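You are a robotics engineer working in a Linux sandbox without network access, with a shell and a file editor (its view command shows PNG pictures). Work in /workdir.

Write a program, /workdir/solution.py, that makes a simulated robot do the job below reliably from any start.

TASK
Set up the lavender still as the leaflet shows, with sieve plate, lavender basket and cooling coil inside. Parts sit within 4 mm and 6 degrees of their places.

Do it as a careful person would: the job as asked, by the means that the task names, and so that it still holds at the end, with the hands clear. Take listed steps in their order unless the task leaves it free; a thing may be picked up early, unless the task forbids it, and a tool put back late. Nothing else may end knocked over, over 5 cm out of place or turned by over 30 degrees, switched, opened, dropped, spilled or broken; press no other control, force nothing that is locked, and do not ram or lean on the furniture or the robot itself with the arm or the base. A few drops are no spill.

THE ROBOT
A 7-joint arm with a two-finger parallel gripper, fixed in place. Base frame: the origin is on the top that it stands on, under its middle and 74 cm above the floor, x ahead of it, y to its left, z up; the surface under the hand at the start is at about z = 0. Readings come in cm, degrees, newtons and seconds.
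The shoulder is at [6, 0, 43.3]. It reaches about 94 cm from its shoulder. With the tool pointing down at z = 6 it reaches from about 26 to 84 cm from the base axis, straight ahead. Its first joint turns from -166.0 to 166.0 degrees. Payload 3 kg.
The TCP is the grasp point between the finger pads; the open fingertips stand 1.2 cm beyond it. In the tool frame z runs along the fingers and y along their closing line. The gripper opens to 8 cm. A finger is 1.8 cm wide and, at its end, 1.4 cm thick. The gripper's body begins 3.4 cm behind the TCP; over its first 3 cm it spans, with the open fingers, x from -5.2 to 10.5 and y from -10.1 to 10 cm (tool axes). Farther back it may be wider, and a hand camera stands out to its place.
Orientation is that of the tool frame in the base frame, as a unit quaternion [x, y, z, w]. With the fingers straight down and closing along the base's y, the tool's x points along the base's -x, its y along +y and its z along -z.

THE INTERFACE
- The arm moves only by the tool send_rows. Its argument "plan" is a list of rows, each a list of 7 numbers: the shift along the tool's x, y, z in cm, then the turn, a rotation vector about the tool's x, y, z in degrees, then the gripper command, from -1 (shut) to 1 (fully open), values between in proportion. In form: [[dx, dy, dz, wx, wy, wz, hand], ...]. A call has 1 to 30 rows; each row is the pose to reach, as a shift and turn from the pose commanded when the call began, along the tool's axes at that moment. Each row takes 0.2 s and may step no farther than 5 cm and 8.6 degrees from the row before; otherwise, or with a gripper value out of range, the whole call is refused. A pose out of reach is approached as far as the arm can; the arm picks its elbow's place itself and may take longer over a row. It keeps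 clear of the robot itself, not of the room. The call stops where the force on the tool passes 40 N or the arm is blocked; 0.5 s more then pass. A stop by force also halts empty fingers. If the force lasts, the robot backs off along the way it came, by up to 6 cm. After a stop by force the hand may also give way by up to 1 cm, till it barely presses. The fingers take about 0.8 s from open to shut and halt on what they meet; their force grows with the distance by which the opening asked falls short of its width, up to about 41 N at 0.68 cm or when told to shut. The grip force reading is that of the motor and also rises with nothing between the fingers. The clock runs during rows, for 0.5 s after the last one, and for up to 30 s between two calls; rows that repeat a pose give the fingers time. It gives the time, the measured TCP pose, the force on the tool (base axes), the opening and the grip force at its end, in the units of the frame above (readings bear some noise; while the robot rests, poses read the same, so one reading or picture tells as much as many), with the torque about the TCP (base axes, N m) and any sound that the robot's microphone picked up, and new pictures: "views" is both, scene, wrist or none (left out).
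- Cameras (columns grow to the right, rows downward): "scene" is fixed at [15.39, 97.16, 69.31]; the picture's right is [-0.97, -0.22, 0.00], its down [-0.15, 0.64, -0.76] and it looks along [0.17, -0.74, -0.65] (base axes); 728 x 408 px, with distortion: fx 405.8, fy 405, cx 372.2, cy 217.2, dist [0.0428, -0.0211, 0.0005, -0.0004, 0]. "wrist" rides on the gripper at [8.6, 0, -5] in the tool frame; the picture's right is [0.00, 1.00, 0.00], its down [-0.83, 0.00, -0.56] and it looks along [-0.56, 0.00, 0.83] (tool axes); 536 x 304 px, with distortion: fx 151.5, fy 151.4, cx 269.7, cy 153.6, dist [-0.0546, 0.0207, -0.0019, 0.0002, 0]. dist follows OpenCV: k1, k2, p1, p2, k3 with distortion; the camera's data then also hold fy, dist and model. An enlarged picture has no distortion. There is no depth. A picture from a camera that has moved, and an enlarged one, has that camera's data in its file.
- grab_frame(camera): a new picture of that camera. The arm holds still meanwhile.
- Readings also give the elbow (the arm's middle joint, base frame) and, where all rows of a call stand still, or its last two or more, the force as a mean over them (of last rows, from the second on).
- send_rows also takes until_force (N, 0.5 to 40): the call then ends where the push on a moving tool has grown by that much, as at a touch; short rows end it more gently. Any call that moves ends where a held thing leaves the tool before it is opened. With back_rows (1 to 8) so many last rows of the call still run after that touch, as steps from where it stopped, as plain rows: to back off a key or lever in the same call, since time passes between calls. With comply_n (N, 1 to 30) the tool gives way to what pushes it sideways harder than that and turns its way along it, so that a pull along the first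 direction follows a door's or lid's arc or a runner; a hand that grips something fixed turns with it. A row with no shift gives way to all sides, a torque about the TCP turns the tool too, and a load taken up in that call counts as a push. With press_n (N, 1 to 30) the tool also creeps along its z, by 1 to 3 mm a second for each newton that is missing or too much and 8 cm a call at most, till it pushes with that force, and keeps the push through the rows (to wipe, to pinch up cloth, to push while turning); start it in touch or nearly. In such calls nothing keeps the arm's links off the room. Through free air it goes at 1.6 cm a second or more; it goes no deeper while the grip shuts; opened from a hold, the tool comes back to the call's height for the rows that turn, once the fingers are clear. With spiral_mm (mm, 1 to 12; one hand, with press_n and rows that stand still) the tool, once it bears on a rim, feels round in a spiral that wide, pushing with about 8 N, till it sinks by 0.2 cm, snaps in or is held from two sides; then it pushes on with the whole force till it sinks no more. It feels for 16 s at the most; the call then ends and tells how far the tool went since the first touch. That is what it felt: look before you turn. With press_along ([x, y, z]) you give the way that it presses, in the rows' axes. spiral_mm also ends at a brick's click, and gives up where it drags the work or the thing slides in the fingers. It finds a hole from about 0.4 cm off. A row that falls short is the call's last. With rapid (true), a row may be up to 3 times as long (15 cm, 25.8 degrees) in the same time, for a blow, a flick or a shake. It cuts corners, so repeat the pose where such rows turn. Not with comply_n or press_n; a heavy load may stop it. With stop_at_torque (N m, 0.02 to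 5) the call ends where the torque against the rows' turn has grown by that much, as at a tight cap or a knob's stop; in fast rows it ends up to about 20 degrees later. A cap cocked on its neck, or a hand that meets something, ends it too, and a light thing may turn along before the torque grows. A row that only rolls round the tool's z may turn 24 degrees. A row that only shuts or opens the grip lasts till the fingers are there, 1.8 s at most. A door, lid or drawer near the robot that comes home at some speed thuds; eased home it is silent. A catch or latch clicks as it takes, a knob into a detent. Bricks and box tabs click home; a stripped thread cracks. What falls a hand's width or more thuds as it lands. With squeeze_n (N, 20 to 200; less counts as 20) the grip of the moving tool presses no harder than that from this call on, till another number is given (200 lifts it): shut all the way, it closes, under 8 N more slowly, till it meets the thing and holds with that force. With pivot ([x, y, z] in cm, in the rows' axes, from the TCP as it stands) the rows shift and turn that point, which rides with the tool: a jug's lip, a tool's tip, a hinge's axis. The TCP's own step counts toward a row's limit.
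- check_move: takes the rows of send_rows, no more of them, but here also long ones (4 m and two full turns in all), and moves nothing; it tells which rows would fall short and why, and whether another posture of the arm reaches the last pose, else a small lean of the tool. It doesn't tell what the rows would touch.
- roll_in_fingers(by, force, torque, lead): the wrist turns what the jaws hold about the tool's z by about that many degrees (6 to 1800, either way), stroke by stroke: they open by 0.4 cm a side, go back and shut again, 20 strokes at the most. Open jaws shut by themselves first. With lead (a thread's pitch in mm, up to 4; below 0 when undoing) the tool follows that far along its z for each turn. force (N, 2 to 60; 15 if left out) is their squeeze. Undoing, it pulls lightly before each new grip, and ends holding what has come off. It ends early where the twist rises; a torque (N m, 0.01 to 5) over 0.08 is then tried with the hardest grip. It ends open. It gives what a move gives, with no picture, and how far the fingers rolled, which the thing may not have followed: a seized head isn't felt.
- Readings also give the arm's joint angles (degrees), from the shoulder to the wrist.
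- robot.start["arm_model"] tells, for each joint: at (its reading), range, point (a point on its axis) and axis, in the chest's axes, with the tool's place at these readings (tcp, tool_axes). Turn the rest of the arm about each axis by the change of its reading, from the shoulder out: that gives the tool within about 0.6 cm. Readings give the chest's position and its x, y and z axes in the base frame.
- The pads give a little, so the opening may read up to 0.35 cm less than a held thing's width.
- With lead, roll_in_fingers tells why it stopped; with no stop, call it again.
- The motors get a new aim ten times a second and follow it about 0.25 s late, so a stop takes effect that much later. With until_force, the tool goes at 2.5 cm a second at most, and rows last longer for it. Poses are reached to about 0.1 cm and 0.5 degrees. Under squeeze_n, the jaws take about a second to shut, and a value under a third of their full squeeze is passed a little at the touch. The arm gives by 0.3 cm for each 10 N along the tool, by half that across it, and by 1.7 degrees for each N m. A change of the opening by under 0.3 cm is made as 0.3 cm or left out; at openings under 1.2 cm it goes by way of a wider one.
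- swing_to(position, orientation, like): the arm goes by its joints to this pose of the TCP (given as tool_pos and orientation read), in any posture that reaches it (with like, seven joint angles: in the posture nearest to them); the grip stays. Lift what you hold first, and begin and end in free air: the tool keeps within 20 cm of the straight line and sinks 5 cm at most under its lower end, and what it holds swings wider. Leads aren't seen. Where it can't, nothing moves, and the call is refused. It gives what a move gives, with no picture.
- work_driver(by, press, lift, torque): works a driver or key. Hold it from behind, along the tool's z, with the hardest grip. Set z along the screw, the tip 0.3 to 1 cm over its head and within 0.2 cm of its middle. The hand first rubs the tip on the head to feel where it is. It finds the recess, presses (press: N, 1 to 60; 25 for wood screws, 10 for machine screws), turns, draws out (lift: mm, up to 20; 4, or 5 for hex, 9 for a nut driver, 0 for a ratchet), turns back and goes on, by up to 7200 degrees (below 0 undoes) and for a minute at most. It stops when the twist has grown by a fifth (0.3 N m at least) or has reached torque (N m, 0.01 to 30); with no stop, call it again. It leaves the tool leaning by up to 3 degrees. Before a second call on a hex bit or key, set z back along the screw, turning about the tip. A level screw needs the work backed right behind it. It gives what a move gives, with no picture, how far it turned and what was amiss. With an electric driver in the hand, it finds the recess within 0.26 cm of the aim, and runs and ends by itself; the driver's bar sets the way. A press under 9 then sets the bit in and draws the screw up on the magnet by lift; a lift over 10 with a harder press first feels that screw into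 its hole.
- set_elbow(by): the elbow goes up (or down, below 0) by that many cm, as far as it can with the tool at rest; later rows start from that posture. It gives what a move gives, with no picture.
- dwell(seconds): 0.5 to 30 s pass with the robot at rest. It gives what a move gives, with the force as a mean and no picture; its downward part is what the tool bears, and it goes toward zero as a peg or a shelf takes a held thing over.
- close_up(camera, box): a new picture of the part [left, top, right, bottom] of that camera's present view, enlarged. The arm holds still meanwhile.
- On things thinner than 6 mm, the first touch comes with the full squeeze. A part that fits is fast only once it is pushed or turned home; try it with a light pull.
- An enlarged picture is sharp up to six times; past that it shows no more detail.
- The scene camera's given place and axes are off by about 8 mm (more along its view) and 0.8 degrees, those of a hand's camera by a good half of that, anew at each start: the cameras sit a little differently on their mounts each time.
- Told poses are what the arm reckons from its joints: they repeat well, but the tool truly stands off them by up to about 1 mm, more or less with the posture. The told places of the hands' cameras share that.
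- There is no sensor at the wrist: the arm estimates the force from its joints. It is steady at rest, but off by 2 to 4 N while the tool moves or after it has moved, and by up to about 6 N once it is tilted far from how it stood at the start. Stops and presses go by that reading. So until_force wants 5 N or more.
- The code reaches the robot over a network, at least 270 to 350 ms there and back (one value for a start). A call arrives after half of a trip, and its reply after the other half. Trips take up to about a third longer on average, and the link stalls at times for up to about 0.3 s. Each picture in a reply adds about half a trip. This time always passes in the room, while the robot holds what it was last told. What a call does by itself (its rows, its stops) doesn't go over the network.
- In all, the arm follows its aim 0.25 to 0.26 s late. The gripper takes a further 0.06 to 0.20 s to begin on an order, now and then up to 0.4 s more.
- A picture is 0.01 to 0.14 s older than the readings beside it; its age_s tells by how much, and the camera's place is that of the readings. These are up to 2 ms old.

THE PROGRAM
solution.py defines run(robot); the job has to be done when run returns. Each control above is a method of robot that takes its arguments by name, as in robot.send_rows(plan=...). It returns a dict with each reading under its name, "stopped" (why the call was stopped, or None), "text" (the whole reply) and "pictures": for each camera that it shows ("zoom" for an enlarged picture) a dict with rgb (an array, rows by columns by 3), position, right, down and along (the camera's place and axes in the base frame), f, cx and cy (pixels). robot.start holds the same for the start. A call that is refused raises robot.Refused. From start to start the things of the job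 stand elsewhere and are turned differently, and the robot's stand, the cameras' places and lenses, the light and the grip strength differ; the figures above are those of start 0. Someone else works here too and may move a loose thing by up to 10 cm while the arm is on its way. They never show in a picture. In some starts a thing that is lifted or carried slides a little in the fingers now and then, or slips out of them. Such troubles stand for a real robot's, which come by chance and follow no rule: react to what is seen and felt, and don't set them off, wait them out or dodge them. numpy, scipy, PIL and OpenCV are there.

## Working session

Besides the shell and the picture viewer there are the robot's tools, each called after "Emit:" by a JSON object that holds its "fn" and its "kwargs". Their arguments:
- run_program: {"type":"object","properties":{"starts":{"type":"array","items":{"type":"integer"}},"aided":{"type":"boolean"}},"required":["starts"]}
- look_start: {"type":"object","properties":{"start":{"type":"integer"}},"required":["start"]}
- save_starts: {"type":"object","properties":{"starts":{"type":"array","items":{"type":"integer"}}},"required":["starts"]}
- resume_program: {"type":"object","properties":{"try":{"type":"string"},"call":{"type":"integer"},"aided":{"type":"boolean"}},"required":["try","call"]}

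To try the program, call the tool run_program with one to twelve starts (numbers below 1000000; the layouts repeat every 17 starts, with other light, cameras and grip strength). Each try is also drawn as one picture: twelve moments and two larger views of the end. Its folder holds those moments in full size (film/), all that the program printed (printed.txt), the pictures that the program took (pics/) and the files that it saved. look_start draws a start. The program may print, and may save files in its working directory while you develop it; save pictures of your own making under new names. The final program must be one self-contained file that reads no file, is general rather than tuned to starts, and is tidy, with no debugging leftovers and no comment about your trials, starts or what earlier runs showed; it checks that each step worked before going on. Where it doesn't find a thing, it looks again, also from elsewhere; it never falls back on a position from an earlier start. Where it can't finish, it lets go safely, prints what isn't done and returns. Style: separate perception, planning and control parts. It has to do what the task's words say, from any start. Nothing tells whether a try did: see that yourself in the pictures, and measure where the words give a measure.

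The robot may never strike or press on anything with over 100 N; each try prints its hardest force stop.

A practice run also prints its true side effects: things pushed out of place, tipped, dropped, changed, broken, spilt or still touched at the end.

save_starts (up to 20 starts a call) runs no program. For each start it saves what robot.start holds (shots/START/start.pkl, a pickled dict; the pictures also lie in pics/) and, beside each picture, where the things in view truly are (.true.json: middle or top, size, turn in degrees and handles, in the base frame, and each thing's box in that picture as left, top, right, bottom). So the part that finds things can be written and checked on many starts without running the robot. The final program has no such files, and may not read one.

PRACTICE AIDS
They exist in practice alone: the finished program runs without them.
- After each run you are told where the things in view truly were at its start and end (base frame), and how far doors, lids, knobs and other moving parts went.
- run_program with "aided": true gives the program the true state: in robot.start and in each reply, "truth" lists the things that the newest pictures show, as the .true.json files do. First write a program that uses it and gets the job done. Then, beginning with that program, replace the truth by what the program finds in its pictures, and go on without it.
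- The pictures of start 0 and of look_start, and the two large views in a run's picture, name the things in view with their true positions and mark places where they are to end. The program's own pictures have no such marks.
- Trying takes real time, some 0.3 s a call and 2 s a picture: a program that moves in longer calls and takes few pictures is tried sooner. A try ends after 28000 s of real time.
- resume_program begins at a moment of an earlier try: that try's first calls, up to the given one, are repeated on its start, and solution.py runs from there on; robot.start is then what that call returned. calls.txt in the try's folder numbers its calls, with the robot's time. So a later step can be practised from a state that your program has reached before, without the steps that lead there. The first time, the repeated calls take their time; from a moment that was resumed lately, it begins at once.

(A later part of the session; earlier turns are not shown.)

```bash
cd /workdir && cat src/d_things.py; sed -n 1,210p src/c_shapes.py
```

```text
# ======================================================================
# What is known beforehand: the robot's own shape and the shapes of the things
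# ======================================================================

FINGERTIP, FULL_OPENING = 1.2, 8.0
PAD_AHEAD, PAD_BEHIND, PAD_ASIDE = 1.1, 0.6, 0.85  # how far a pad reaches from the TCP
LENS = np.array([8.6, 0.0, -5.0])
CLEAR_SIGHT = unit([-0.4, 0.0, 0.92])  # a line of sight from the lens that passes well clear of the fingers

PALM = Body(
    Box(HAND, (-1.85, 1.85), (-10.2, 10.2), (-3.4, -5.0)),
    Box(HAND, (-2.25, 2.25), (-10.4, 10.4), (-5.0, -7.0)),
    Box(HAND, (-2.8, 2.8), (-10.4, 10.4), (-7.0, -10.0)),
    Box(HAND, (-3.5, 3.5), (-10.0, 10.0), (-10.0, -15.0)),
    Box(HAND, (-5.3, -2.0), (-2.1, 2.1), (-4.3, -8.5)),
    Box(HAND, (-1.4, 1.4), (-1.4, 1.4), (-1.4, 1.4), at=shift(9.0, 0, -6.6) @ turn(y=-34)),
    Box(HAND, (0, 6.5), (-0.7, 0.7), (-0.7, 0.7), at=shift(2.5, 0, -9.6) @ turn(y=-23)),
    tube(HAND, 4.8, (0, 0, -10.5), (0, 0, -18)),
)


@functools.lru_cache(maxsize=None)
def fingers_at(opening):
    """The fingers in the tool's frame when they are this far apart."""
    boxes = []
    for side in (0, 180):
        at = turn(z=side) @ shift(y=opening / 2)
        boxes += [Box(HAND, (-0.9, 0.9), (0, 1.45), (-0.7, FINGERTIP), at=at),
                  Box(HAND, (-1.0, 1.0), (-0.55, 0), (-2.2, 0), at=at @ shift(0, 1.45, -0.6) @ turn(x=33)),
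                  Box(HAND, (-1.05, 1.05), (1.1, 2.65), (-3.4, -2.2), at=at)]
    return Body(*boxes)


def pad_faces(opening, beyond=0.0, count=13):
    """Points in the tool's frame on the faces of the two pads, which are taken to reach so far `beyond` their edges."""
    x, z = np.linspace(-0.9 - beyond, 0.9 + beyond, count), np.linspace(-0.7 - beyond, FINGERTIP + beyond, count)
    return np.stack(np.meshgrid(x, [-opening / 2, opening / 2], z), axis=-1).reshape(-1, 3)


PLINTH = Body(Box(IRON, (-20, 15), (-12.8, 22), (7, 10)), tube(IRON, 12.0, (0, 0, 0), (0, 0, 7)),
              tube(IRON, 3.5, (-16, 17.5, 10), (-16, 17.5, 100)), tube(HAND, 8.0, (5, 0, 10), (5, 0, 46)))


class Hold:
    """A stretch of a part, from `low` to `high` along the z of `at`, that the pads can squeeze along its y.

    Between the two `blind` tilts of the hand, the camera would see too little of the part."""

    def __init__(self, width, low, high, at=None, cost=0.0, blind=(0, 0)):
        self.width, self.low, self.high, self.cost, self.blind = width, low, high, cost, blind
        self.at = np.eye(4) if at is None else at


class Kind:
    """A kind of thing. `period` is the turn after which it looks the same (0: round); `bulk` is the room it takes.

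    A part goes `depth` deep into its `seat`, a pose in the frame of the thing that it stands `on`.
    `weight` is its centre of mass, `rests` are the tilts in which it can lie on the table, `downs` those in which it
    may be let go there, the most upright first, and `stowed` is its pose on the parts board, if that has a hole for it.
    A part with a `dial` is round but for the needle on its top, which has this heading."""

    def __init__(self, name, body, period=0, bulk=None, on=None, seat=None, depth=0.0, holds=(), weight=0.0, rests=(),
                 downs=(0,), stowed=None, dial=None):
        self.name, self.body, self.bulk, self.downs, self.dial = name, body, bulk or body, downs, dial
        self.round, self.period = not period, period if dial is None else 360
        self.on, self.seat, self.depth, self.holds, self.rests, self.stowed = on, seat, depth, holds, rests, stowed
        self.weight = np.array([0.0, 0.0, weight]) if np.isscalar(weight) else np.array(weight, float)

    def points(self):
        return self.bulk.surface(0.6 if self.on else 0.9 if self.bulk.reach < 25 else 2.5)

    def colours(self):
        """The materials by which it stands out from the table."""
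        shapes = self.body.shapes if self.on else self.body.shapes[:1]
        materials = {material for shape in shapes for material in shape.materials}
        return list(materials - {STEEL, WHITE, IRON} or materials)

    @property
    def pale(self):
        return set(self.colours) <= {STEEL, WHITE}

    def spins(self, pose):
        """All the poses in which it looks as it does in this one."""
        return [pose @ turn(z=a) for a in range(0, 360, self.period or 10)]

    def spun(self, pose, near):
        """Of all the poses in which it looks as it does in `pose`, the one most like `near`."""
        relative = pose[:3, :3].T @ near[:3, :3]
        angle = math.degrees(math.atan2(relative[1, 0] - relative[0, 1], relative[0, 0] + relative[1, 1]))
        return pose @ turn(z=round(angle / self.period) * self.period if self.period else angle)

    def alike(self, first, second, distance, angle):
        """Whether it looks the same in two poses, to within this distance of its middle and this angle."""
        centred = [pose @ frame(self.body.middle) for pose in (self.spun(first, second), second)]
        return close(*centred, distance, angle)

    def attitudes(self, tilt, step):
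        """Its poses on the table at this tilt and at headings `step` apart, with its middle over the origin."""
        pose = turn(x=tilt)
        middle = apply(pose, self.body.middle)
        pose = moved(pose, [-middle[0], -middle[1], -apply(pose, self.body.corners)[:, 2].min()])
        span = 360 if tilt % 180 else 1 if self.round else self.period
        return [turn(z=yaw) @ pose for yaw in np.arange(0, span, step)]


BOILER_X, COOLER_X, BOARD_TOP, POST_ANGLES = -7.0, 9.0, 2.2, (90, 210, 330)
NECK_SPAN = COOLER_X - BOILER_X
SOCKETS = (0, 0, 7.0), (0, 0, 14.0)  # the mouths for the swan neck, on the dome and on the coil


def station(x, spread, shoulder, bore):
    """Three posts with pins round a brass ring."""
    z = BOARD_TOP
    posts = [Lathe(IRON, (0, z), (0.45, z), (0.45, shoulder), (0.22, shoulder), (0.22, shoulder + 1.17),
                   (0.13, shoulder + 1.4), (0, shoulder + 1.4), at=frame(level(a) * spread + [x, 0, 0]))
             for a in POST_ANGLES]
    return [Lathe(BRASS, (bore, z), (bore + 0.28, z), (bore + 0.28, z + 0.6), (bore, z + 0.6), at=shift(x)), *posts]


def ring_kind(name, inner, outer, spread, seat):
    lugs = [Lathe(IRON, (0.4, 0), (0.74, 0), (0.74, 1), (0.27, 1), (0.27, 0.2), at=frame(level(a) * spread))
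            for a in POST_ANGLES]
    body = Body(Lathe(IRON, (inner, 0), (outer, 0), (outer, 1), (inner + 0.12, 1), (inner, 0.88)), *lugs)
    holds = [Hold(outer - inner, 0, 1, turn(z=aside) @ shift(y=-(inner + outer) / 2) @ turn(z=flip), abs(aside) / 100)
             for aside in (0, -14, 14, -28, 28) for flip in (0, 180)]
    return Kind(name, body, 120, on="stand", seat=seat, depth=1.4, holds=holds, weight=0.5)


def swan_neck_body():
    bends = [(0, 0, 7.4), (5.05, 0, 7.85), (11.05, 0, 7.05), (15.5, 0, 5.6), (NECK_SPAN, 0, 3.8), (NECK_SPAN, 0, 1.8)]
    return Body(
        Lathe(BRASS, (0, 3.8), (0.42, 3.8), (0.55, 3.95), (0.55, 5.2), (1, 5.2), (1, 5.55), COPPER, (0.9, 5.55),
              BRASS, (0.9, 8.5), (0.9, 10.1), (0.54, 10.1), (0.34, 9.9), (0.34, 8), (0, 8)),
        Lathe(BRASS, (0, 0), (0.42, 0), (0.55, 0.15), (0.55, 1.4), (1, 1.4), (1, 1.8), (0, 1.8), at=shift(NECK_SPAN)),
        *[tube(COPPER, 0.64, a, b) for a, b in zip(bends, bends[1:])])


def swan_neck_holds():
    """On the sloping tube, from above or from either side, and on the thermometer's socket."""
    rolls, slope = (0, -15, 15, -30, 30, -60, 60, -90, 90), 7.6
    on_tube = [Hold(1.28, -0.3, 0.3, shift(7.0, 0, 7.6) @ turn(x=roll) @ turn(z=flip - slope * level(roll)[1]),
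                    abs(roll) / 25) for flip in (0, 180) for roll in rolls]
    return on_tube + [Hold(1.8, 8.5, 10.1, turn(z=side), 3) for side in (-90, 90)]


STAND = Kind("stand", Body(Box(WOOD, (-16.94, 16.94), (-8.46, 8.46), (0, BOARD_TOP - 0.18)),
                           *station(BOILER_X, 5.8, 8.0, 2.72), *station(COOLER_X, 4.6, 12.0, 2.42)), 360)

# The parts, in the order of the leaflet.
PARTS = (
    Kind("spirit burner",
         Body(Lathe(BRASS, (0, 0), (2.3, 0), (2.5, 0.2), (2.5, 2.2), STEEL, (0.6, 3), (0.6, 3.8), WHITE, (0.3, 3.8),
                    (0.3, 4.4), (0.2, 4.5), (0, 4.5))),
         on="stand", seat=shift(BOILER_X, 0, BOARD_TOP), depth=0.7, weight=1.4, rests=(90, 130), downs=(0, 25, 90),
         holds=[Hold(5.0, 0.4, 2.2), Hold(1.2, 3.0, 3.8)]),
    ring_kind("large ring", 4.0, 5.2, 5.8, shift(BOILER_X, 0, 8.0)),
    Kind("boiler",
         Body(Lathe(COPPER, (0, 0), (3.55, 0), (3.9, 0.45), (3.9, 0.9), (4.7, 0.9), (4.7, 1.2), (5, 2.15), (5, 3.4),
                    (4.3, 4.8), (2.9, 5.8), BRASS, (2.9, 6.2), (2.9, 7.8), (2.68, 7.8), COPPER, (2.6, 7.68), (2.6, 6.2),
                    (2, 6.2), (2, 5.8), (3, 4), (3, 0.5), (0, 0.5))),
         on="large ring", seat=shift(z=0.1), depth=0.9, weight=3.3, rests=(90, 115, 180), downs=(0, 15, 90),
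         holds=[Hold(5.8, 5.8, 7.8)]),
    Kind("sieve plate",
         Body(Lathe(STEEL, (0, 0), (2.35, 0), (2.5, 0.15), (2.5, 0.3), (0.59, 0.3), (0.59, 2.28), (0.5, 2.4),
                    (0, 2.4))),
         on="boiler", seat=shift(z=6.2), depth=1.6, weight=0.5, rests=(132,), downs=(0, 30, 55, 132),
         holds=[Hold(1.2, 0.3, 2.4), Hold(5.0, 0.0, 0.3, cost=3)]),
    Kind("short column",
         Body(Lathe(BRASS, (2.2, 0), (2.4, 0), (2.52, 0.15), (2.52, 1.1), (2.88, 1.1), COPPER, (2.85, 1.9), (2.85, 7.5),
                    (2.65, 7.5), (2.55, 7.38), (2.55, 2.25), (1.93, 2.25), BRASS, (1.93, 2.1), (2.2, 1.9))),
         on="boiler", seat=shift(z=6.72), depth=1.1, weight=3.5, rests=(90, 180), downs=(0, 90),
         holds=[Hold(5.7, 2.0, 7.5)]),
    Kind("lavender basket",
         Body(Lathe(PURPLE, (0, 0), (2.37, 0), STEEL, (2.37, 3.87), (2.37, 4), PURPLE, (2.21, 4), STEEL, (0.59, 4),
                    (0.59, 6.97), (0.5, 7.1), (0, 7.1))),
         on="short column", seat=shift(z=2.28), depth=5.2, weight=2.4, rests=(90,), downs=(0, 90),
         holds=[Hold(1.2, 4.0, 7.1), Hold(4.7, 0.2, 4.0, cost=3)]),
    Kind("onion dome",
         Body(Lathe(BRASS, (2.25, 0), (2.36, 0), (2.48, 0.15), (2.48, 1), (2.85, 1), COPPER, (2.85, 1.3), (3.4, 1.9),
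                    (3.57, 2.65), (3.4, 3.5), (2.72, 4.3), BRASS, (1.09, 5.2), (1.09, 7), (0.82, 7), COPPER,
                    (0.63, 6.78), (0.63, 4.5), (2.25, 3))),
         on="short column", seat=shift(z=6.5), depth=1.0, weight=2.9, rests=(65, 123), downs=(0, 65),
         holds=[Hold(2.15, 5.2, 7.0), Hold(7.1, 1.9, 3.5, cost=4)]),
    Kind("blue flask",
         Body(Lathe(BLUE, (0, 0), (1.95, 0), (2.2, 0.3), (2.2, 2), (1.15, 3.42), (1.15, 5.2), (0.89, 5.2),
                    (0.78, 5.07), (0.78, 3.4), (0, 3.4))),
         on="stand", seat=shift(COOLER_X, 0, BOARD_TOP), depth=0.7, weight=1.9, rests=(90, 109, 180),
         downs=(0, 15, 90), holds=[Hold(2.3, 3.45, 5.2), Hold(4.4, 0.3, 2.0, cost=3)]),
    Kind("funnel",
         Body(Lathe(WHITE, (0.32, 0), (0.62, 0), (0.75, 0.12), (0.75, 1.4), (1.2, 1.4), (2, 2.6), (2, 3.6), (1.68, 3.6),
                    (1.68, 2.6), (0.32, 1.55))),
         on="blue flask", seat=shift(z=3.8), depth=1.4, weight=2.2, rests=(62, 90, 180), downs=(0, 62, 85, 105),
         stowed=shift(8, -7, 0.6), holds=[Hold(4.0, 2.6, 3.6), Hold(1.5, 0.1, 1.4, cost=3)]),
    ring_kind("small ring", 2.67, 4.0, 4.6, shift(COOLER_X, 0, 12.0)),
    Kind("tall cooler",
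         Body(Lathe(COPPER, (0.42, 0), (2.25, 0), (2.58, 0.33), (2.58, 0.9), (2.9, 0.9), BRASS, (2.9, 2.95),
                    COPPER, (2.9, 3.05), BRASS, (2.9, 7.95), COPPER, (2.9, 8.05), (2.9, 10), (2.73, 10), (2.6, 9.76),
                    (2.6, 1.2), (1.38, 1.2), (0.42, 0.6))),
         on="small ring", seat=shift(z=0.1), depth=0.9, weight=4.3, rests=(90, 180), downs=(0, 90),
         holds=[Hold(5.8, 1.0, 10.0)]),
    Kind("cooling coil",
         Body(Lathe(COPPER, (0, 0), (0.25, 0), (0.35, 0.1), BRASS, (0.35, 2), (1.17, 2.55), (1.17, 2.9), (0, 2.9)),
              tube(COPPER, 1.9, (0, 0, 3.6), (0, 0, 9.7)),
              Lathe(BRASS, (0, 11), (2.5, 11), (2.5, 11.3), (1.09, 11.3), (1.09, 14), (0.82, 14), (0.63, 13.78),
                    (0.63, 12), (0, 12))),
         on="tall cooler", seat=shift(z=-1.6), depth=11.6, weight=8.0, rests=(86,), downs=(86,), stowed=shift(1, -7),
         holds=[Hold(2.15, 11.4, 14.0, blind=(-100, -35)), Hold(3.9, 5.0, 9.7, cost=3)]),
    Kind("swan neck", swan_neck_body(), 360, on="onion dome", seat=shift(z=1.8), depth=1.4, weight=(6.9, 0, 6.2),
         rests=(90, -90), downs=(90, -90), stowed=shift(z=0.6),
         holds=swan_neck_holds()),
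    Kind("thermometer",
         Body(Lathe(STEEL, (0, 0), (0.18, 0), (0.3, 0.1), (0.3, 1.5), (1.67, 1.5), (1.67, 2.7), WHITE, (1.62, 2.8),
                    (0, 2.8))),
         on="swan neck", seat=shift(z=8.6), depth=1.5, weight=2.1, rests=(45, 90, 180), downs=(0, 45, 70, 100),
         stowed=shift(15, -7, 0.5), dial=200.0,
         holds=[Hold(3.33, 1.5, 2.8, turn(z=a)) for a in range(0, 360, 20)]
         + [Hold(0.6, 0.1, 1.5, turn(z=a), 3) for a in range(0, 360, 45)]),
)

# What else stands on the table. The wall is behind the leaflet.
PARTS_BOARD = Kind("parts board", Body(Box(WOOD, (-2.5, 18.5), (-9.5, 2.5), (0, 2)),
                                       Box(WOOD, (-2, 2), (-2, 2), (2, 5.8))), 360)
BOARDS, HOLE_DEPTH = (STAND, PARTS_BOARD), 2.0
SHEET = Box(PRINT, (-21.1, 21.1), (0, 0.2), (0, 30.3), at=shift(0, -9.6, 0.2) @ turn(x=-29.5))
LEAFLET = Kind("leaflet", Body(SHEET), 360, bulk=Body(SHEET, Box(WHITE, (-13, 13), (-5, 9.7), (0, 8))))
WALL = Kind("wall", Body(Box(TABLE, (-30, 110), (9.5, 9.6), (0, 70))), 360)
PLANT = Kind("lavender plant",
             Body(Lathe(CLAY, (0, 0), (4, 0), (5.3, 8), (5.45, 10.3), (4.9, 10.3), IRON, (4.3, 8.2), (0, 8.2))),
             bulk=Body(Lathe(CLAY, (0, 0), (4, 0), (5.6, 10), (9.3, 14), (9.3, 23), (7.5, 27), (7, 32.5), (0, 32.5))))
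PHIAL = Kind("oil phial", Body(Lathe(GLASS, (0, 0), (1.7, 0), WHITE, (1.7, 1.3), GLASS, (1.7, 4.3), (1.7, 4.8),
                                     (0.9, 6.3), IRON, (0.9, 6.55), (0.9, 8), (0, 8))))


class Thing:
    """A thing of some kind; its pose is None while it is unknown."""

    def __init__(self, kind, pose=None):
        self.kind, self.name, self.pose, self.seated = kind, kind.name, pose, False

    @property
    def middle(self):
        return apply(self.pose, self.kind.body.middle)

# ======================================================================
# Shapes: they give their edges, stop rays and tell distances
# ======================================================================

TABLE, COPPER, BRASS, STEEL, WHITE, IRON, PURPLE, BLUE, WOOD, CLAY, GLASS, PRINT, HAND = range(13)


class Lathe:
    """A turned shape. The outline runs out along the bottom, up the outside and down the inside,
    as (radius, height) pairs; a material among them holds from the next pair on."""

    def __init__(self, *outline, at=None, rims=True):
        corners, materials, material = [], [], None
        for item in outline:
            if isinstance(item, tuple):
                corners.append(item)
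                materials.append(material)
            else:
                material = item
        self.at = np.eye(4) if at is None else at
        self.rims = rims
        self.start = np.array(corners, float)
        self.step = np.roll(self.start, -1, axis=0) - self.start
        self.materials = np.array(materials)
        real = self.start[:, 0] + np.abs(self.step[:, 0]) > 0
        self.start, self.step, self.materials = self.start[real], self.step[real], self.materials[real]
        self.length = np.linalg.norm(self.step, axis=1)
        self.normal = self.step[:, ::-1] * [1, -1] / self.length[:, None]
        radii, heights = np.array(corners, float).T
        self.middle = apply(self.at, [0, 0, (heights.min() + heights.max()) / 2])
        self.reach = math.hypot(radii.max(), np.ptp(heights) / 2)
        self.corners = np.concatenate([np.outer(radii, level(a)) + np.outer(heights, UP) for a in range(0, 360, 15)])

    def edges(self, eye, spacing):
        """Points on the rims and the outline as seen from `eye`, their tangents, and directions off the surface."""
        out, bearing = math.hypot(eye[0], eye[1]), math.atan2(eye[1], eye[0])
        rows = []
        for k, ((r, z), normal) in enumerate(zip(self.start, self.normal)):
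            if self.rims and r > 0:
                a = np.linspace(0, 2 * np.pi, max(8, int(2 * np.pi * r / spacing)), endpoint=False)
                sight = np.stack([out * np.cos(a - bearing) - r, np.full(len(a), eye[2] - z)], axis=1)
                before = self.normal[k - 1]
                faces, faced = sight @ normal > 0, sight @ before > 0
                marked = normal @ before < 0.88 or self.materials[k] != self.materials[k - 1]
                convex = self.step[k] @ before < 0
                a = a[(faces & faced & marked) | ((faces != faced) & convex)]
                rows.append(self._ring(a, (r, z), None, unit(normal + before)))
            if normal[0] > 0.05 and out > 1e-6:
                cosine = (r - normal[1] * (eye[2] - z) / normal[0]) / out
                count = int(self.length[k] / spacing + 0.5)
                if abs(cosine) < 1 and count:
                    line = self.start[k] + np.outer((np.arange(count) + 0.5) / count, self.step[k])
                    for side in (-1, 1):
                        a = np.full(count, bearing + side * math.acos(cosine))
                        rows.append(self._ring(a, line.T, unit(self.step[k]), normal))
        return np.concatenate(rows) if rows else np.zeros((0, 3, 3))

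    @staticmethod
    def _ring(a, place, direction, off):
        def spun(rz):
            return np.stack([rz[0] * np.cos(a), rz[0] * np.sin(a), rz[1] + 0 * a], axis=1)
        tangent = np.stack([-np.sin(a), np.cos(a), 0 * a], axis=1) if direction is None else spun(direction)
        return np.stack([spun(place), tangent, spun(off)], axis=1)

    def cast(self, origins, rays):
        """Where each ray first meets the shape, in ray lengths, and the material there."""
        (r0, z0), (dr, dz) = self.start.T, self.step.T
        a = np.sum(rays[:, :2] ** 2, axis=1)[:, None]
        b = np.sum(rays[:, :2] * origins[:, :2], axis=1)[:, None]
        c = np.sum(origins[:, :2] ** 2, axis=1)[:, None]
        height = origins[:, 2:] - z0
        l0, l1 = dr * height + dz * r0, dr * rays[:, 2:]
        best = np.full(l0.shape, np.inf)
        with np.errstate(invalid="ignore", divide="ignore"):
            root = np.abs(dz) * np.sqrt(dz ** 2 * (b * b - a * c) + a * l0 ** 2 - 2 * b * l0 * l1 + c * l1 ** 2 + 1e-12)
            square, half = dz ** 2 * a - l1 ** 2, l0 * l1 - dz ** 2 * b
            for t in ((half + root) / square, (half - root) / square):
                r, z = np.sqrt(np.abs(a * t * t + 2 * b * t + c)) - r0, height + t * rays[:, 2:]
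                share = (r * dr + z * dz) / self.length ** 2
                hit = (t > 0) & (t < best) & (share >= 0) & (share <= 1) & (np.abs(r * dz - z * dr) < 1e-3)
                best = np.where(hit, t, best)
        first = best.argmin(axis=1)
        return best[np.arange(len(best)), first], self.materials[first]

    def distance(self, points):
        """Distance from the surface, negative within the material."""
        r = np.hypot(points[:, 0], points[:, 1])[:, None] - self.start[:, 0]
        z = points[:, 2:] - self.start[:, 1]
        dr, dz = self.step.T
        share = np.clip((r * dr + z * dz) / self.length ** 2, 0, 1)
        distance = np.hypot(r - share * dr, z - share * dz).min(axis=1)
        crossings = ((z < 0) != (z < dz)) & ((r * dz - z * dr) * dz < 0)
        return np.where(crossings.sum(axis=1) % 2 == 1, -distance, distance)

    def surface(self, spacing):
        rings = []
        for start, step, length in zip(self.start, self.step, self.length):
            count = math.ceil(length / spacing)
            for r, z in start + np.outer(np.arange(count) / count, step):
                a = np.linspace(0, 2 * np.pi, math.ceil(2 * np.pi * r / spacing) + 1, endpoint=False)
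                rings.append(np.stack([r * np.cos(a), r * np.sin(a), z + 0 * a], axis=1))
        return np.concatenate(rings)


def tube(material, radius, a, b):
    length = np.linalg.norm(np.subtract(b, a))
    return Lathe(material, (0, 0), (radius, 0), (radius, length), (0, length),
                 at=frame(a, swing(UP, np.subtract(b, a))), rims=False)


class Box:
    """A box that spans these ranges of x, y and z in the frame `at`. Its methods are those of a Lathe."""

    def __init__(self, material, x, y, z, at=None):
        low, high = np.sort([x, y, z], axis=1).T
        self.materials, self.half = np.array([material]), (high - low) / 2
        self.at = (np.eye(4) if at is None else at) @ frame((low + high) / 2)
        self.middle, self.reach = self.at[:3, 3], np.linalg.norm(self.half)
        self.corners = self.half * list(itertools.product((-1, 1), repeat=3))

    def edges(self, eye, spacing):
        rows = []
        for k in range(3):
            count = max(1, int(2 * self.half[k] / spacing))
            along = np.eye(3)[k]
            for signs in ((1, 1), (1, -1), (-1, 1), (-1, -1)):
                off = np.insert(np.array(signs, float), k, 0)
                line = off * self.half + np.outer((np.arange(count) + 0.5) / count * 2 - 1, along * self.half)
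                if np.any((eye - line[0]) * off > 0):
                    rows.append(np.stack([line, along + 0 * line, unit(off) + 0 * line], axis=1))
        return np.concatenate(rows) if rows else np.zeros((0, 3, 3))

    def cast(self, origins, rays):
        with np.errstate(divide="ignore", invalid="ignore"):
            a, b = (-self.half - origins) / rays, (self.half - origins) / rays
        enter, leave = np.minimum(a, b).max(axis=1), np.maximum(a, b).min(axis=1)
        return np.where((enter < leave) & (leave > 0), np.maximum(enter, 0), np.inf), self.materials.repeat(len(rays))

    def distance(self, points):
        beyond = np.abs(points) - self.half
        return np.linalg.norm(np.maximum(beyond, 0), axis=1) + np.minimum(beyond.max(axis=1), 0)

    def surface(self, spacing):
        axes = [np.linspace(-h, h, math.ceil(2 * h / spacing) + 1) for h in self.half]
        faces = [np.meshgrid(*[axis[[0, -1]] if k == flat else axis for k, axis in enumerate(axes)])
                 for flat in range(3)]
        return np.concatenate([np.stack(face, axis=-1).reshape(-1, 3) for face in faces])


class Body:
    """Shapes that are fixed to each other."""

    def __init__(self, *shapes):
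        self.shapes = shapes
        self._surfaces = {}
        self.corners = np.concatenate([apply(s.at, s.corners) for s in shapes])
        self.bounds = self.corners.min(axis=0), self.corners.max(axis=0)
        self.middle = (self.bounds[0] + self.bounds[1]) / 2
        self.reach = np.linalg.norm(self.corners - self.middle, axis=1).max()

    def edges(self, eye, spacing):
        """The edge points that the body itself does not hide from `eye`, and their tangents."""
        rows = []
        for shape in self.shapes:
            found = shape.edges(apply(inverse(shape.at), eye), spacing) @ shape.at[:3, :3].T
            found[:, 0] += shape.at[:3, 3]
            rows.append(found)
        points, tangents, off = np.concatenate(rows).transpose(1, 0, 2)
        lifted = points + 0.02 * off
        seen = self.cast(lifted, eye - lifted)[0] > 1
        return points[seen], tangents[seen]

    def cast(self, origins, rays):
        origins = np.broadcast_to(origins, rays.shape)
        first, material = np.full(len(rays), np.inf), np.full(len(rays), -1)
        directions = unit(rays)
        for shape in self.shapes:
            offset = shape.middle - origins
            aside = np.sum(offset ** 2, axis=1) - np.sum(offset * directions, axis=1) ** 2
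            near = np.flatnonzero(aside < shape.reach ** 2)
            if len(near):
                t, what = shape.cast(apply(inverse(shape.at), origins[near]), rays[near] @ shape.at[:3, :3])
                closer = t < first[near]
                first[near[closer]], material[near[closer]] = t[closer], what[closer]
        return first, material

    def distance(self, points):
        return functools.reduce(np.minimum, (s.distance(apply(inverse(s.at), points)) for s in self.shapes))

    def surface(self, spacing):
        if spacing not in self._surfaces:
            self._surfaces[spacing] = np.concatenate([apply(s.at, s.surface(spacing)) for s in self.shapes])
        return self._surfaces[spacing]


class Field:
    """A body's distances, tabled on a grid that reaches `beyond` it."""

    def __init__(self, body, cell, beyond=3.0):
        self.low, self.cell = (body.bounds[0] - beyond)[:, None].astype(np.float32), cell
        x, y, z = (np.arange(low - beyond, high + beyond + cell, cell) for low, high in zip(*body.bounds))
        self.values = np.array([body.distance(np.stack(np.meshgrid([a], y, z, indexing="ij"), axis=-1).reshape(-1, 3))
                                for a in x], np.float32).ravel()
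        self.last = np.array([[len(x) - 1], [len(y) - 1], [len(z) - 1]], np.float32)
        self.strides = np.array([len(y) * len(z), len(z), 1], np.float32)

    def nearest(self, columns):
        """The least distance of the points, which are the columns of an array."""
        cells = np.minimum(np.maximum(np.rint((columns - self.low) / self.cell), 0), self.last)
        return float(self.values.take((self.strides @ cells).astype(np.int32)).min(initial=np.inf))
```

```bash
cd /workdir && ls runs/049_start233 runs/049_start233/film && sed -n 100,393p src/f_find.py
```

```text
runs/049_start233:
calls.txt
film
film.png
log.txt
pics
printed.txt
solution.py
state_blue_flask.pkl
state_boiler.pkl
state_cooling_coil.pkl
state_funnel.pkl
state_large_ring.pkl
state_lavender_basket.pkl
state_onion_dome.pkl
state_short_column.pkl
state_sieve_plate.pkl
state_small_ring.pkl
state_spirit_burner.pkl
state_swan_neck.pkl
state_tall_cooler.pkl
state_thermometer.pkl
views.pkl

runs/049_start233/film:
00_0s.png
01_35s.png
02_107s.png
03_156s.png
04_229s.png
05_323s.png
06_509s.png
07_701s.png
08_914s.png
09_1075s.png
10_1279s.png
11_1481s.png
            return pose @ turn(z=needle - kind.dial)
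    return pose


def cube(half, step, axes):
    """Offsets `step` apart that reach `half` along those of x, y and z that are marked in `axes`."""
    line = np.arange(-half, half + step, step)
    return np.stack(np.meshgrid(*[line if wanted else [0.0] for wanted in axes]), axis=-1).reshape(-1, 3)


def ground_under(point, things):
    """The height of the table or of the board under a point."""
    for thing in things:
        if thing.kind in BOARDS:
            board = thing.kind.body.shapes[0]
            if np.all(np.abs(apply(inverse(thing.pose @ board.at), point)[:2]) < board.half[:2]):
                return BOARD_TOP
    return 0.0


class Search:
    """Looks for things in a set of views, among the things that are known; `support` rates their outlines."""

    def __init__(self, views, known, support=support_of):
        self.views, self.known, self.support = views, known, support
        self.screens = [(PLINTH, np.eye(4))] + [(t.kind.body, t.pose) for t in known if t.kind is not WALL]

    def masks(self):
        return {view: view.uncovered([(view.hand, view.tool), *self.screens]) for view in self.views}

    def best_views(self, point, reach, count):
        """The views that show the most of the ball round a point."""
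        probes = point + reach * np.array([(0, 0, 0), *map(level, range(0, 360, 60))])
        rated = []
        for view in self.views:
            if view.shows(point, reach):
                column, row = np.clip(view.pixels(probes), 0, view.size - 1).astype(int).T
                rated.append((np.mean(self.masks[view][row, column]) * view.scale_at(point) ** 0.5, view))
        return [view for share, view in sorted(rated, key=lambda entry: -entry[0])[:count] if share > 0]

    def promise(self, kind, spot, half):
        """How much of the kind's colours and of clear edges shows round a spot, up to 1."""
        shares = []
        for view in self.best_views(spot, half, 2):
            (x, y), scale = view.pixels(spot).astype(int), view.scale_at(spot)
            span, size = int(scale * (half + kind.body.reach / 3)), scale * np.sort(np.ptp(kind.body.bounds, axis=0))
            window = np.s_[max(y - span, 0):max(y + span, 0), max(x - span, 0):max(x + span, 0)]
            mask = self.masks[view][window]
            coloured = np.sum(np.max([view.likeness[m][window] for m in kind.colours], axis=0) * mask > 128)
            edged = np.sum((view.tensor[0][window] + view.tensor[2][window]) * mask > 25 ** 2)
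            shares.append(min(coloured / (0.25 * size[1] * size[2]), edged / (8 * size[2]), 1))
        return np.mean(shares) if shares else 0.0

    def scores(self, kind, pose, views, offsets, step):
        """How well the kind matches at the pose when shifted by each of the offsets, which are `step` apart."""
        sums, counts = np.zeros((3, len(offsets))), np.zeros((3, len(offsets)))
        for view in views:
            relative, mask = inverse(view.camera) @ pose, self.masks[view]
            eye = inverse(relative)[:3, 3]
            points, tangents = kind.body.edges(eye, kind.body.reach / 5)
            along = view.project(apply(relative, points + 0.01 * tangents)) - view.project(apply(relative, points))
            direction = np.arctan2(along[:, 0], -along[:, 1]) / np.pi * EDGE_DIRECTIONS
            surface, materials, around = patches(kind.body, eye)
            slack = int(0.5 * step * view.scale_at(apply(pose, kind.body.middle)))
            groups = ((points, view.edges_within(slack), direction.round().astype(int) % EDGE_DIRECTIONS),
                      (surface, view.likeness, materials), (around, view.likeness, np.full(len(around), TABLE)))
            shifts = (offsets @ view.camera[:3, :3]).astype(np.float32)
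            for k, (spots, layers, layer) in enumerate(groups):
                x, y, z = apply(relative, spots).astype(np.float32).T[:, :, None] + shifts.T[:, None]
                z = view.f / np.maximum(z, 1)
                column = np.clip(x * z + np.float32(view.centre[0] + 0.5), 0, view.size[0] - 1).astype(np.int32)
                row = np.clip(y * z + np.float32(view.centre[1] + 0.5), 0, view.size[1] - 1).astype(np.int32)
                index = row * view.size[0] + column
                seen = mask.take(index)
                sums[k] += np.sum(layers.take(index + layer[:, None] * mask.size) * seen, axis=0) / max(len(spots), 1)
                counts[k] += np.sum(seen, axis=0) / max(len(spots), 1)
        edges, surface, around = sums / 255 / (counts + 0.15)
        return edges * surface * (0.5 + 0.5 * around)

    def best_near(self, kind, poses, half, view_count):
        """The best match when the kind is slid up to `half` from these poses, which share their middle."""
        step = np.clip(kind.body.reach / 14, 0.3, 1.5)
        offsets = cube(half, step, (1, 1, 0))
        views = self.best_views(apply(poses[0], kind.body.middle), max(half, kind.body.reach / 2), view_count)
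        return self.best_shifts(kind, poses, views, offsets, step)[0]

    def vacant(self, find):
        """Whether a thing can be there: parts may lie on the boards, and nothing is behind the wall."""
        for thing in self.known:
            if thing.kind is WALL:
                if apply(inverse(thing.pose), middle_of(find))[1] > WALL.body.middle[1] + 2:
                    return False
            elif not (find.kind.on and thing.kind in BOARDS) and overlap(find, thing):
                return False
        corners = apply(find.pose, find.kind.body.corners)
        return not find.kind.on or abs(corners[:, 2].min() - ground_under(corners.mean(axis=0), self.known)) < 1

    def intrudes(self, find):
        """Whether the find lies well within a known thing, or is just where another loose part is."""
        points = apply(find.pose, find.kind.points)
        return any(np.mean(thing.kind.bulk.distance(apply(inverse(thing.pose), points)) < -0.2) > 0.25
                   or thing.kind.on and not thing.seated and math.dist(thing.middle, middle_of(find)) < 2
                   for thing in self.known)

    def cells(self, kind, centre, radius):
        """The middles of the squares round a point in which the kind may be, and half their size."""
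        half = max(5.0, 0.6 * kind.body.reach)
        count = math.ceil((radius - half) / 2 / half)
        line = np.arange(-count, count + 1) * 2 * half
        spots = [np.add(centre, (x, y, 0)) for x in line for y in line if math.hypot(x, y) < radius + half / 2]
        return [spot for spot in spots if abs(heading(spot)) < SECTOR
                and self.promise(kind, spot + UP * min(kind.body.middle[2], 4), half) > 0.35], half

    def facing_robot(self, kind, radius):
        """The best match for each heading in which a big thing turns its front to the robot."""
        (spots, half), found = self.cells(kind, (0, 0, 0), radius), []
        for pose in kind.attitudes(0, 8):
            rough = [self.best_near(kind, [moved(pose, spot)], half, 2) for spot in spots if spot @ pose[:3, 1] > half]
            for find in [find for find in ranked(rough) if inverse(find.pose)[1, 3] < -25 and self.vacant(find)][:1]:
                found.append(self.fitted(kind, find.pose, RESTING * 3))
        return ranked([self.fitted(kind, find.pose, RESTING * 3) for find in ranked(found)[:4]])

    def candidates(self, kind, tilts, centre=(0, 0, 0), radius=88.0, count=3):
        """The best matches within `radius` of a point, fitted to the edges and rated."""
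        spots, half = self.cells(kind, centre, radius)
        stride = 120 if kind.period == 120 else 30
        rough = [self.best_near(kind, [moved(pose, spot) for pose in kind.attitudes(tilt, stride)], half, 2)
                 for tilt in tilts for spot in spots]
        found, seen = [], []
        for find in ranked(rough):
            middle = middle_of(find)
            apart = all(np.linalg.norm(middle - other) > half / 2 for other in seen)
            if len(found) < count and apart and self.vacant(find):
                seen.append(middle)
                turns = np.arange(-stride / 2, stride / 2 + 1, min(7.5, stride / 2))
                turns = [*turns, *(turns + 180 if stride == 30 else [])]
                pose = self.best_near(kind, headed(kind, find.pose, turns), half / 2, 3).pose
                found.append(self.fitted(kind, pose, slack_at_rest(pose) * max(1, kind.body.reach / 8)))
        return ranked(found)

    def share_in_view(self, kind, pose):
        """The largest share of a thing that one of the views shows unhidden."""
        points, shares = apply(pose, kind.body.surface(kind.body.reach / 3)), [0.0]
        for view in self.views:
            screens = screens_before(view, apply(pose, kind.body.middle), kind.body.reach, self.screens)
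            framed = [view.shows(point) for point in points]
            shares.append(np.mean(framed & unhidden(points, view.camera[:3, 3], screens)))
        return max(shares)

    def again(self, kind, pose, slack):
        """The best fit at or close to a pose."""
        find = self.fitted(kind, pose, slack)
        if find.score < CONVINCING:
            rough = self.best_near(kind, headed(kind, pose, (-12, -6, 0, 6, 12)), 1.5, 3)
            find = simplest_of([find, self.fitted(kind, rough.pose, slack)], 0.9)
        return find

    def either_end(self, find):
        """The find or the same thing end for end, going by the edges and by how the colours fill the outlines."""
        kind, middle = find.kind, frame(find.kind.body.middle)
        if 180 not in kind.rests:
            return find
        rival = self.again(kind, find.pose @ middle @ turn(x=180) @ inverse(middle), slack_at_rest(find.pose))
        own, other = self.filling(find), self.filling(rival)
        bonus = 5 * (other.sum() - own.sum()) / (len(own) + 1)
        return rival if rival.score + min(bonus, rival.score / 3) > find.score else find

    def filling(self, find):
        """For pixels within a find's outline, how much more they look like it than like the table."""
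        back, agreement = inverse(find.pose), [np.zeros(0)]
        for view in self.views:
            if view.shows(middle_of(find), find.kind.body.reach):
                pixels = np.argwhere(self.masks[view][::2, ::2])[:, ::-1] * 2
                eye, rays = apply(back, view.camera[:3, 3]), view.rays(pixels) @ back[:3, :3].T
                reach, materials = find.kind.body.cast(eye, rays)
                column, row = pixels[np.isfinite(reach)].T
                likeness = view.likeness[:, row, column] / 255
                agreement.append(likeness[materials[np.isfinite(reach)], np.arange(len(row))] - likeness[TABLE])
        return np.concatenate(agreement)

    def tumbled(self, kind, point):
        """The best fit at any tilt, with the thing's middle within a few centimetres of a point."""
        views, offsets = self.best_views(point, kind.body.reach, 3), cube(3.0, 0.6, (1, 1, 1))
        poses = [turn(z=yaw) @ turn(x=tilt) @ turn(z=spin - yaw) for tilt in range(0, 181, 15)
                 for yaw in np.arange(0, 360, 15 / max(math.sin(math.radians(tilt)), 0.01))
                 for spin in range(0, 1 if kind.round else kind.period, 40)]
        poses = [moved(pose, point - apply(pose, kind.body.middle)) for pose in poses]
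        finds = [self.fitted(kind, find.pose, LOOSE) for find in self.best_shifts(kind, poses, views, offsets, 0.6)[:6]]
        return best_of(finds)

    def best_shifts(self, kind, poses, views, offsets, step, odds=lambda pose: 1.0):
        """The best match for each of the poses when it is shifted by the offsets, the best of them first."""
        scores = [self.scores(kind, pose, views, offsets, step) * odds(pose) for pose in poses]
        return ranked([Find(row.max(), kind, moved(pose, offsets[row.argmax()])) for row, pose in zip(scores, poses)])

    def in_hand(self, kind, pose, expected):
        """The fit of a held part that assumes the least movement in the fingers, if it rates nearly as the best."""
        finds = [self.held(kind, pose, slack) for slack in (FIXED, SLID, SWUNG, HELD)]
        find = simplest_of(finds, 0.87)
        if best_of(finds).score < expected:
            hunt = Search(self.views, self.known, all_round_support)
            find = unless_beaten(hunt.held(kind, find.pose, FIXED), hunt.swung(kind, pose), 1.25)
        return self.respun(find) if kind.period == 120 else find

    def respun(self, find):
        """A ring turned about its own axis till its lugs fit."""
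        turns = sorted(range(-21, 22, 3), key=abs)
        rough = best_of([self.fitted(find.kind, find.pose @ turn(z=a), FIXED) for a in turns])
        return self.fitted(find.kind, rough.pose, SPUN, rough.pose)

    def swung(self, kind, pose):
        """The best fit of a held part that may have slid far between the fingers and swung about their closing line."""
        view, tool = self.views[0], self.views[0].tool
        poses = [tool @ turn(y=pitch) @ inverse(tool) @ pose for pitch in range(-104, 105, 8)]
        offsets = cube(2.1, 0.3, (1, 0, 1)) @ tool[:3, :3].T
        rough = self.best_shifts(kind, poses, [view], offsets, 0.5, lambda pose: pinched(kind, pose, view, offsets))
        best = best_of([self.held(kind, find.pose, SWUNG) for find in rough[:4]])
        return simplest_of([best, self.held(kind, best.pose, HELD)], 0.87)

    def held(self, kind, pose, slack):
        """The fit of a part in the fingers, with the slack in the tool's frame."""
        find = self.fitted(kind, pose, slack, self.views[0].tool)
        return find._replace(score=find.score * pinched(kind, find.pose, self.views[0], np.zeros((1, 3)))[0])

    def fitted(self, kind, pose, slack, grip=None):
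        """The pose fitted to the edges, with a rating of how well edges and colours agree with it.

        `slack` holds in the base's axes at the thing's middle, or for a held part in the frame `grip`.
        Steel mirrors the hand that holds it, so its colour then tells little."""
        body, middle = kind.body, apply(pose, kind.body.middle)
        about = frame(middle) if grip is None else grip
        sights = [(view, screens_before(view, middle, body.reach, self.screens))
                  for view in self.views if view.shows(middle, body.reach / 2)]
        if not sights:
            return Find(0.0, kind, pose)

        def trial(values):
            return about @ nudged(np.eye(4), values) @ inverse(about) @ pose

        def sightings(values):
            return [(view, view.camera, body, trial(values), screens) for view, screens in sights]

        reach = 1.3 * max(slack[:3]) * max(view.scale_at(middle) for view, _ in sights)
        values, outlines = fit_edges(sightings, slack, [span for span in (12, 8, 5) if span < reach + 3] + [3, 2])
        found, colour = trial(values), colour_match(sightings(values))
        if grip is None and kind.dial is not None:
            found = dial_turned(kind, found, [view for view, _ in sights])
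        elif grip is not None and kind.pale:
            colour = max(colour, 0.7)
        return Find(self.support(outlines) * colour, kind, found)


def pinched(kind, pose, view, offsets):
    """For each offset of the pose, how well the part would fill the gap between the pads, up to 1."""
    faces = apply(view.tool, pad_faces(view.opening, 0.25, 7)) - offsets[:, None]
    play = kind.body.distance(apply(inverse(pose), faces.reshape(-1, 3))).reshape(len(offsets), 2, -1).min(axis=2)
    return np.clip(1.6 - 5 * play.mean(axis=1), 0.1, 1)


def headed(kind, pose, turns):
    """The pose turned about the upright through its middle by each of these angles, where that would show."""
    shows = not kind.round or abs(pose[2, 2]) < 0.99
    return [nudged(pose, (0, 0, 0, 0, 0, a), kind.body.middle) for a in (turns if shows else [0])]


def ranked(finds):
    return sorted(finds, key=lambda find: -find.score)


def best_of(finds):
    return max(finds, key=lambda find: find.score)


def simplest_of(finds, share):
    """The first of the finds that has this share of the best rating."""
    return next(find for find in finds if find.score >= share * best_of(finds).score)


def unless_beaten(find, rival, factor):
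    """The find, or a rival that is more than faint and rates higher by this factor."""
    return rival if rival.score > max(FAINT, factor * find.score) else find


def colour_match(sightings):
    """The share of the visible surface that has the colour of its material."""
    total, count = 0.0, 5
    for view, camera, body, pose, screens in sightings:
        points, materials, _ = patches(body, apply(inverse(pose), camera[:3, 3]), 19)
        points = apply(pose, points)
        keep = unhidden(points, camera[:3, 3], screens) & view.within(view.pixels(points))
        column, row = view.pixels(points[keep]).round().astype(int).T
        total, count = total + np.sum(view.likeness[materials[keep], row, column] / 255), count + np.sum(keep)
    return total / count
```

View /workdir/runs/049_start233/film.png

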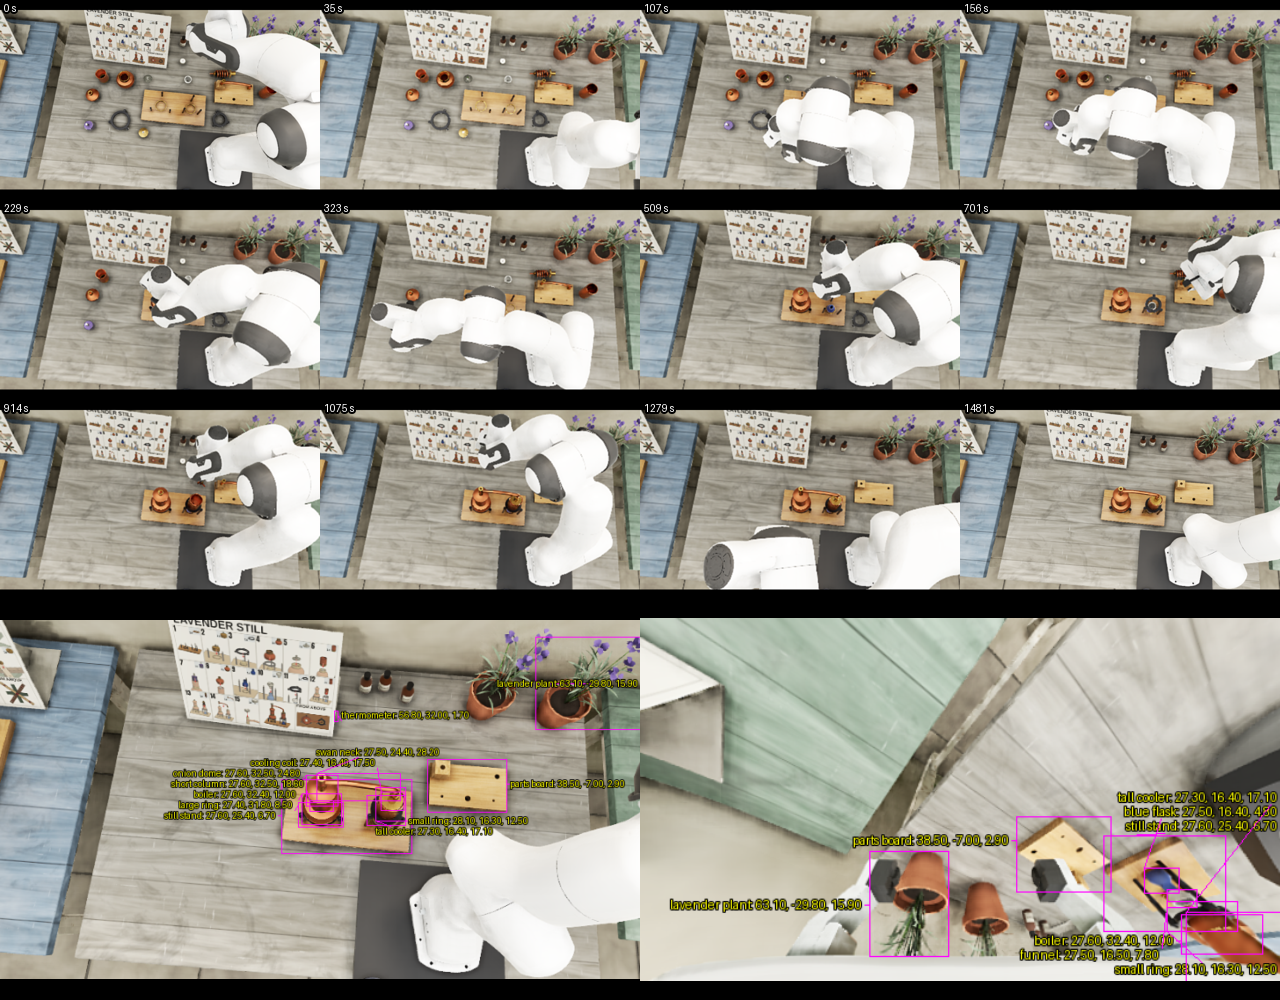

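```bash
cd /workdir && cat dev/ed.py && cat dev/p6.py | head -80 && cat build.sh && cat dev/head.py
```

```text
def edit(p,*pairs):
    p='/workdir/src/'+p if '/' not in p else p
    s=open(p).read()
    for a,b in pairs:
        assert s.count(a)==1,(p,a,s.count(a))
        s=s.replace(a,b)
    open(p,'w').write(s)
"""p6.py layout.. : the whole job planned offline; prints what is out of the ordinary"""
from p1 import *
K=Kinematics(START)
def job(s,sc,verbose=False):
    q=np.array(START['joint angles'],float); out=[]; T0=time.time()
    class Sc:
        failed=[]
        def planner(s,*w): return Planner(K,sc.things(*w),sc.table,q)
    A=Assembler.__new__(Assembler); A.scene=sc; A.scout=Sc(); A.parked=[]
    for part in sc.parts:
        if part.seated: continue
        k=part.kind; seat=sc.seat_of(part); name=k.name.split()[-1]
        for step in range(5):
            plan=A.plan(part)
            if plan is None:
                push=A.scout.planner(part).nudge(k,part.pose); out.append(name+(' nudge%s o%d t%.0f at%s'%(push.way.round(1),push.opening,tilt_of(push.tool),push.tool[:3,3].round(1)) if push else ' NOWAY'))
                if not push: break
                part.pose=push.outcome; continue
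            v=A.scout.planner(part).placing(k,[Goal(seat,k.depth)],plan.grasp); ok=v is not None
            if not ok: v=A.scout.planner(part).placing(k,A.parking(A.scout.planner(part),part),plan.grasp); A.parked.append(part)
            if v is None: out.append(name+' NOPARK'); break
            if not ok or plan.cost>16 or plan.pick.opening-plan.grasp.width<.7 and plan.pick.opening<8 or verbose: out.append('%s %s c%.0f gap%.1f'%(name,'seat' if ok else 'park',plan.cost,plan.pick.opening-plan.grasp.width))
            part.pose=v.pose; q=v.joints
            if ok: break
        else: out.append(name+' NOEND')
        part.pose=seat; part.seated=True
    print(s,'%.0fs'%(time.time()-T0),' | '.join(out),flush=True)
if __name__=='__main__':
    for s in map(int,sys.argv[1:]): job(s,world(s))
#!/bin/bash
# build.sh [extra dev file]  -> solution.py
cd /workdir; { cat dev/head.py; for f in src/*.py $1; do cat $f; echo; echo; done; } | python3 -c "
import sys,re; s=sys.stdin.read(); s=re.sub(r'\n{4,}','\n\n\n',s).rstrip('\n')+'\n'; open('solution.py','w').write(s)"
python3 -m py_compile solution.py && wc -l solution.py
"""Sets up the lavender still as its leaflet shows.

The hand camera surveys the table, and every thing is found by fitting its known shape to the edges and colours in the
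pictures. Then, part by part: plan a grasp that suits both the place where the part lies and its seat; look again and
take it; measure how it sits in the fingers and where its seat is; lower it till it bears; let go and see that it sits.
A part that has been moved or has slipped is looked for and taken anew. One that cannot be gripped fitly is first put
down elsewhere or pushed clear. At the end the whole still is looked over.

Sections: helpers and models, perception, planning, control.
"""

import contextlib
import functools
import heapq
import itertools
import math
from collections import namedtuple

import cv2
import numpy as np
from scipy.optimize import linear_sum_assignment
from scipy.spatial import ConvexHull, cKDTree
from scipy.spatial.transform import Rotation
```

```bash
cd /workdir && grep -n -i "force\|stopped" runs/049_start233/log.txt | tail -20; tail -30 runs/049_start233/printed.txt
```

```text
28:  55  199s   stop send_rows stopped in row 6: the held thing left the tool; the commanded pose is now the measured one [-1.3, -2.2, -1.3] [12.83, 40.2, 4.38]
36:  67  216s   stop send_rows stopped in row 12: touch;  [-3.0, -0.1, -0.4] [27.86, 32.35, 6.56]
50:  94  254s   stop send_rows stopped in row 16: touch;  [-0.8, -1.4, -4.4] [30.13, 36.26, 9.48]
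64: 119  288s   stop send_rows stopped in row 13: touch;  [-2.7, -1.2, -4.6] [27.75, 32.36, 15.25]
80: 145  335s   stop send_rows stopped in row 18: touch;  [-2.2, -0.5, -1.4] [27.69, 32.41, 16.04]
94: 174  381s   stop send_rows stopped in row 14: touch;  [-1.7, -3.0, -2.2] [27.62, 32.45, 21.03]
112: 207  429s   stop send_rows stopped in row 10: touch;  [-1.5, -1.6, -1.3] [27.6, 32.52, 24.01]
126: 237  478s   stop send_rows stopped in row 14: touch;  [-1.4, -2.4, -0.6] [27.65, 32.5, 27.77]
144: 277  572s   stop send_rows stopped in row 11: touch;  [-3.0, -1.8, -1.5] [27.49, 16.44, 6.88]
158: 310  658s   stop send_rows stopped in row 16: touch;  [-1.6, -1.3, -0.3] [27.31, 16.5, 9.08]
166: 330  697s   stop send_rows stopped in row 7: the held thing left the tool; the commanded pose is now the measured one [-1.3, -1.8, -0.7] [24.08, 3.26, 7.49]
181: 379  784s   stop send_rows stopped in row 16: touch;  [-1.6, -1.9, 0.4] [29.23, 19.08, 13.61]
195: 409  890s   stop send_rows stopped in row 13: touch;  [-1.5, -0.6, -1.7] [27.42, 16.35, 21.37]
213: 469 1019s   stop send_rows stopped in row 8: touch; t [-3.6, -1.3, -0.3] [45.4, 13.71, 2.14]
232: 511 1107s   stop send_rows stopped in row 10: touch;  [-1.2, -1.4, 0.2] [27.3, 16.34, 23.86]
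256: 549 1183s   stop send_rows stopped in row 15: touch;  [-1.7, 0.0, -0.9] [27.51, 25.45, 30.34]
282: 670 1436s   stop swing_to the force on the tool passed its limit at 74 N (the readings are from after the stop); the commanded pose is now the measured one [-10.2, 3.0, 0.5] [68.54, 18.1, 76.5]
283: 671 1437s   stop swing_to the force on the tool passed its limit at 50 N (the readings are from after the stop); the commanded pose is now the measured one [-7.2, -1.1, -1.7] [68.64, 17.81, 76.47]
284: 672 1438s   stop swing_to the force on the tool passed its limit at 48 N (the readings are from after the stop); the commanded pose is now the measured one [-9.5, 0.3, -3.8] [68.85, 17.45, 76.51]
293: 748 1635s !! Stopped: the thermometer is not to be seen.
spirit burner: it has slid in the fingers
small ring: it has left the fingers
cooling coil: it had to be pushed to where the hand has room
cooling coil: it had to be put down tilted, and may have settled otherwise
cooling coil: it is not clearly seen in its seat
thermometer: it has left the fingers
Stopped: the thermometer is not to be seen.
Not in place: thermometer.
```

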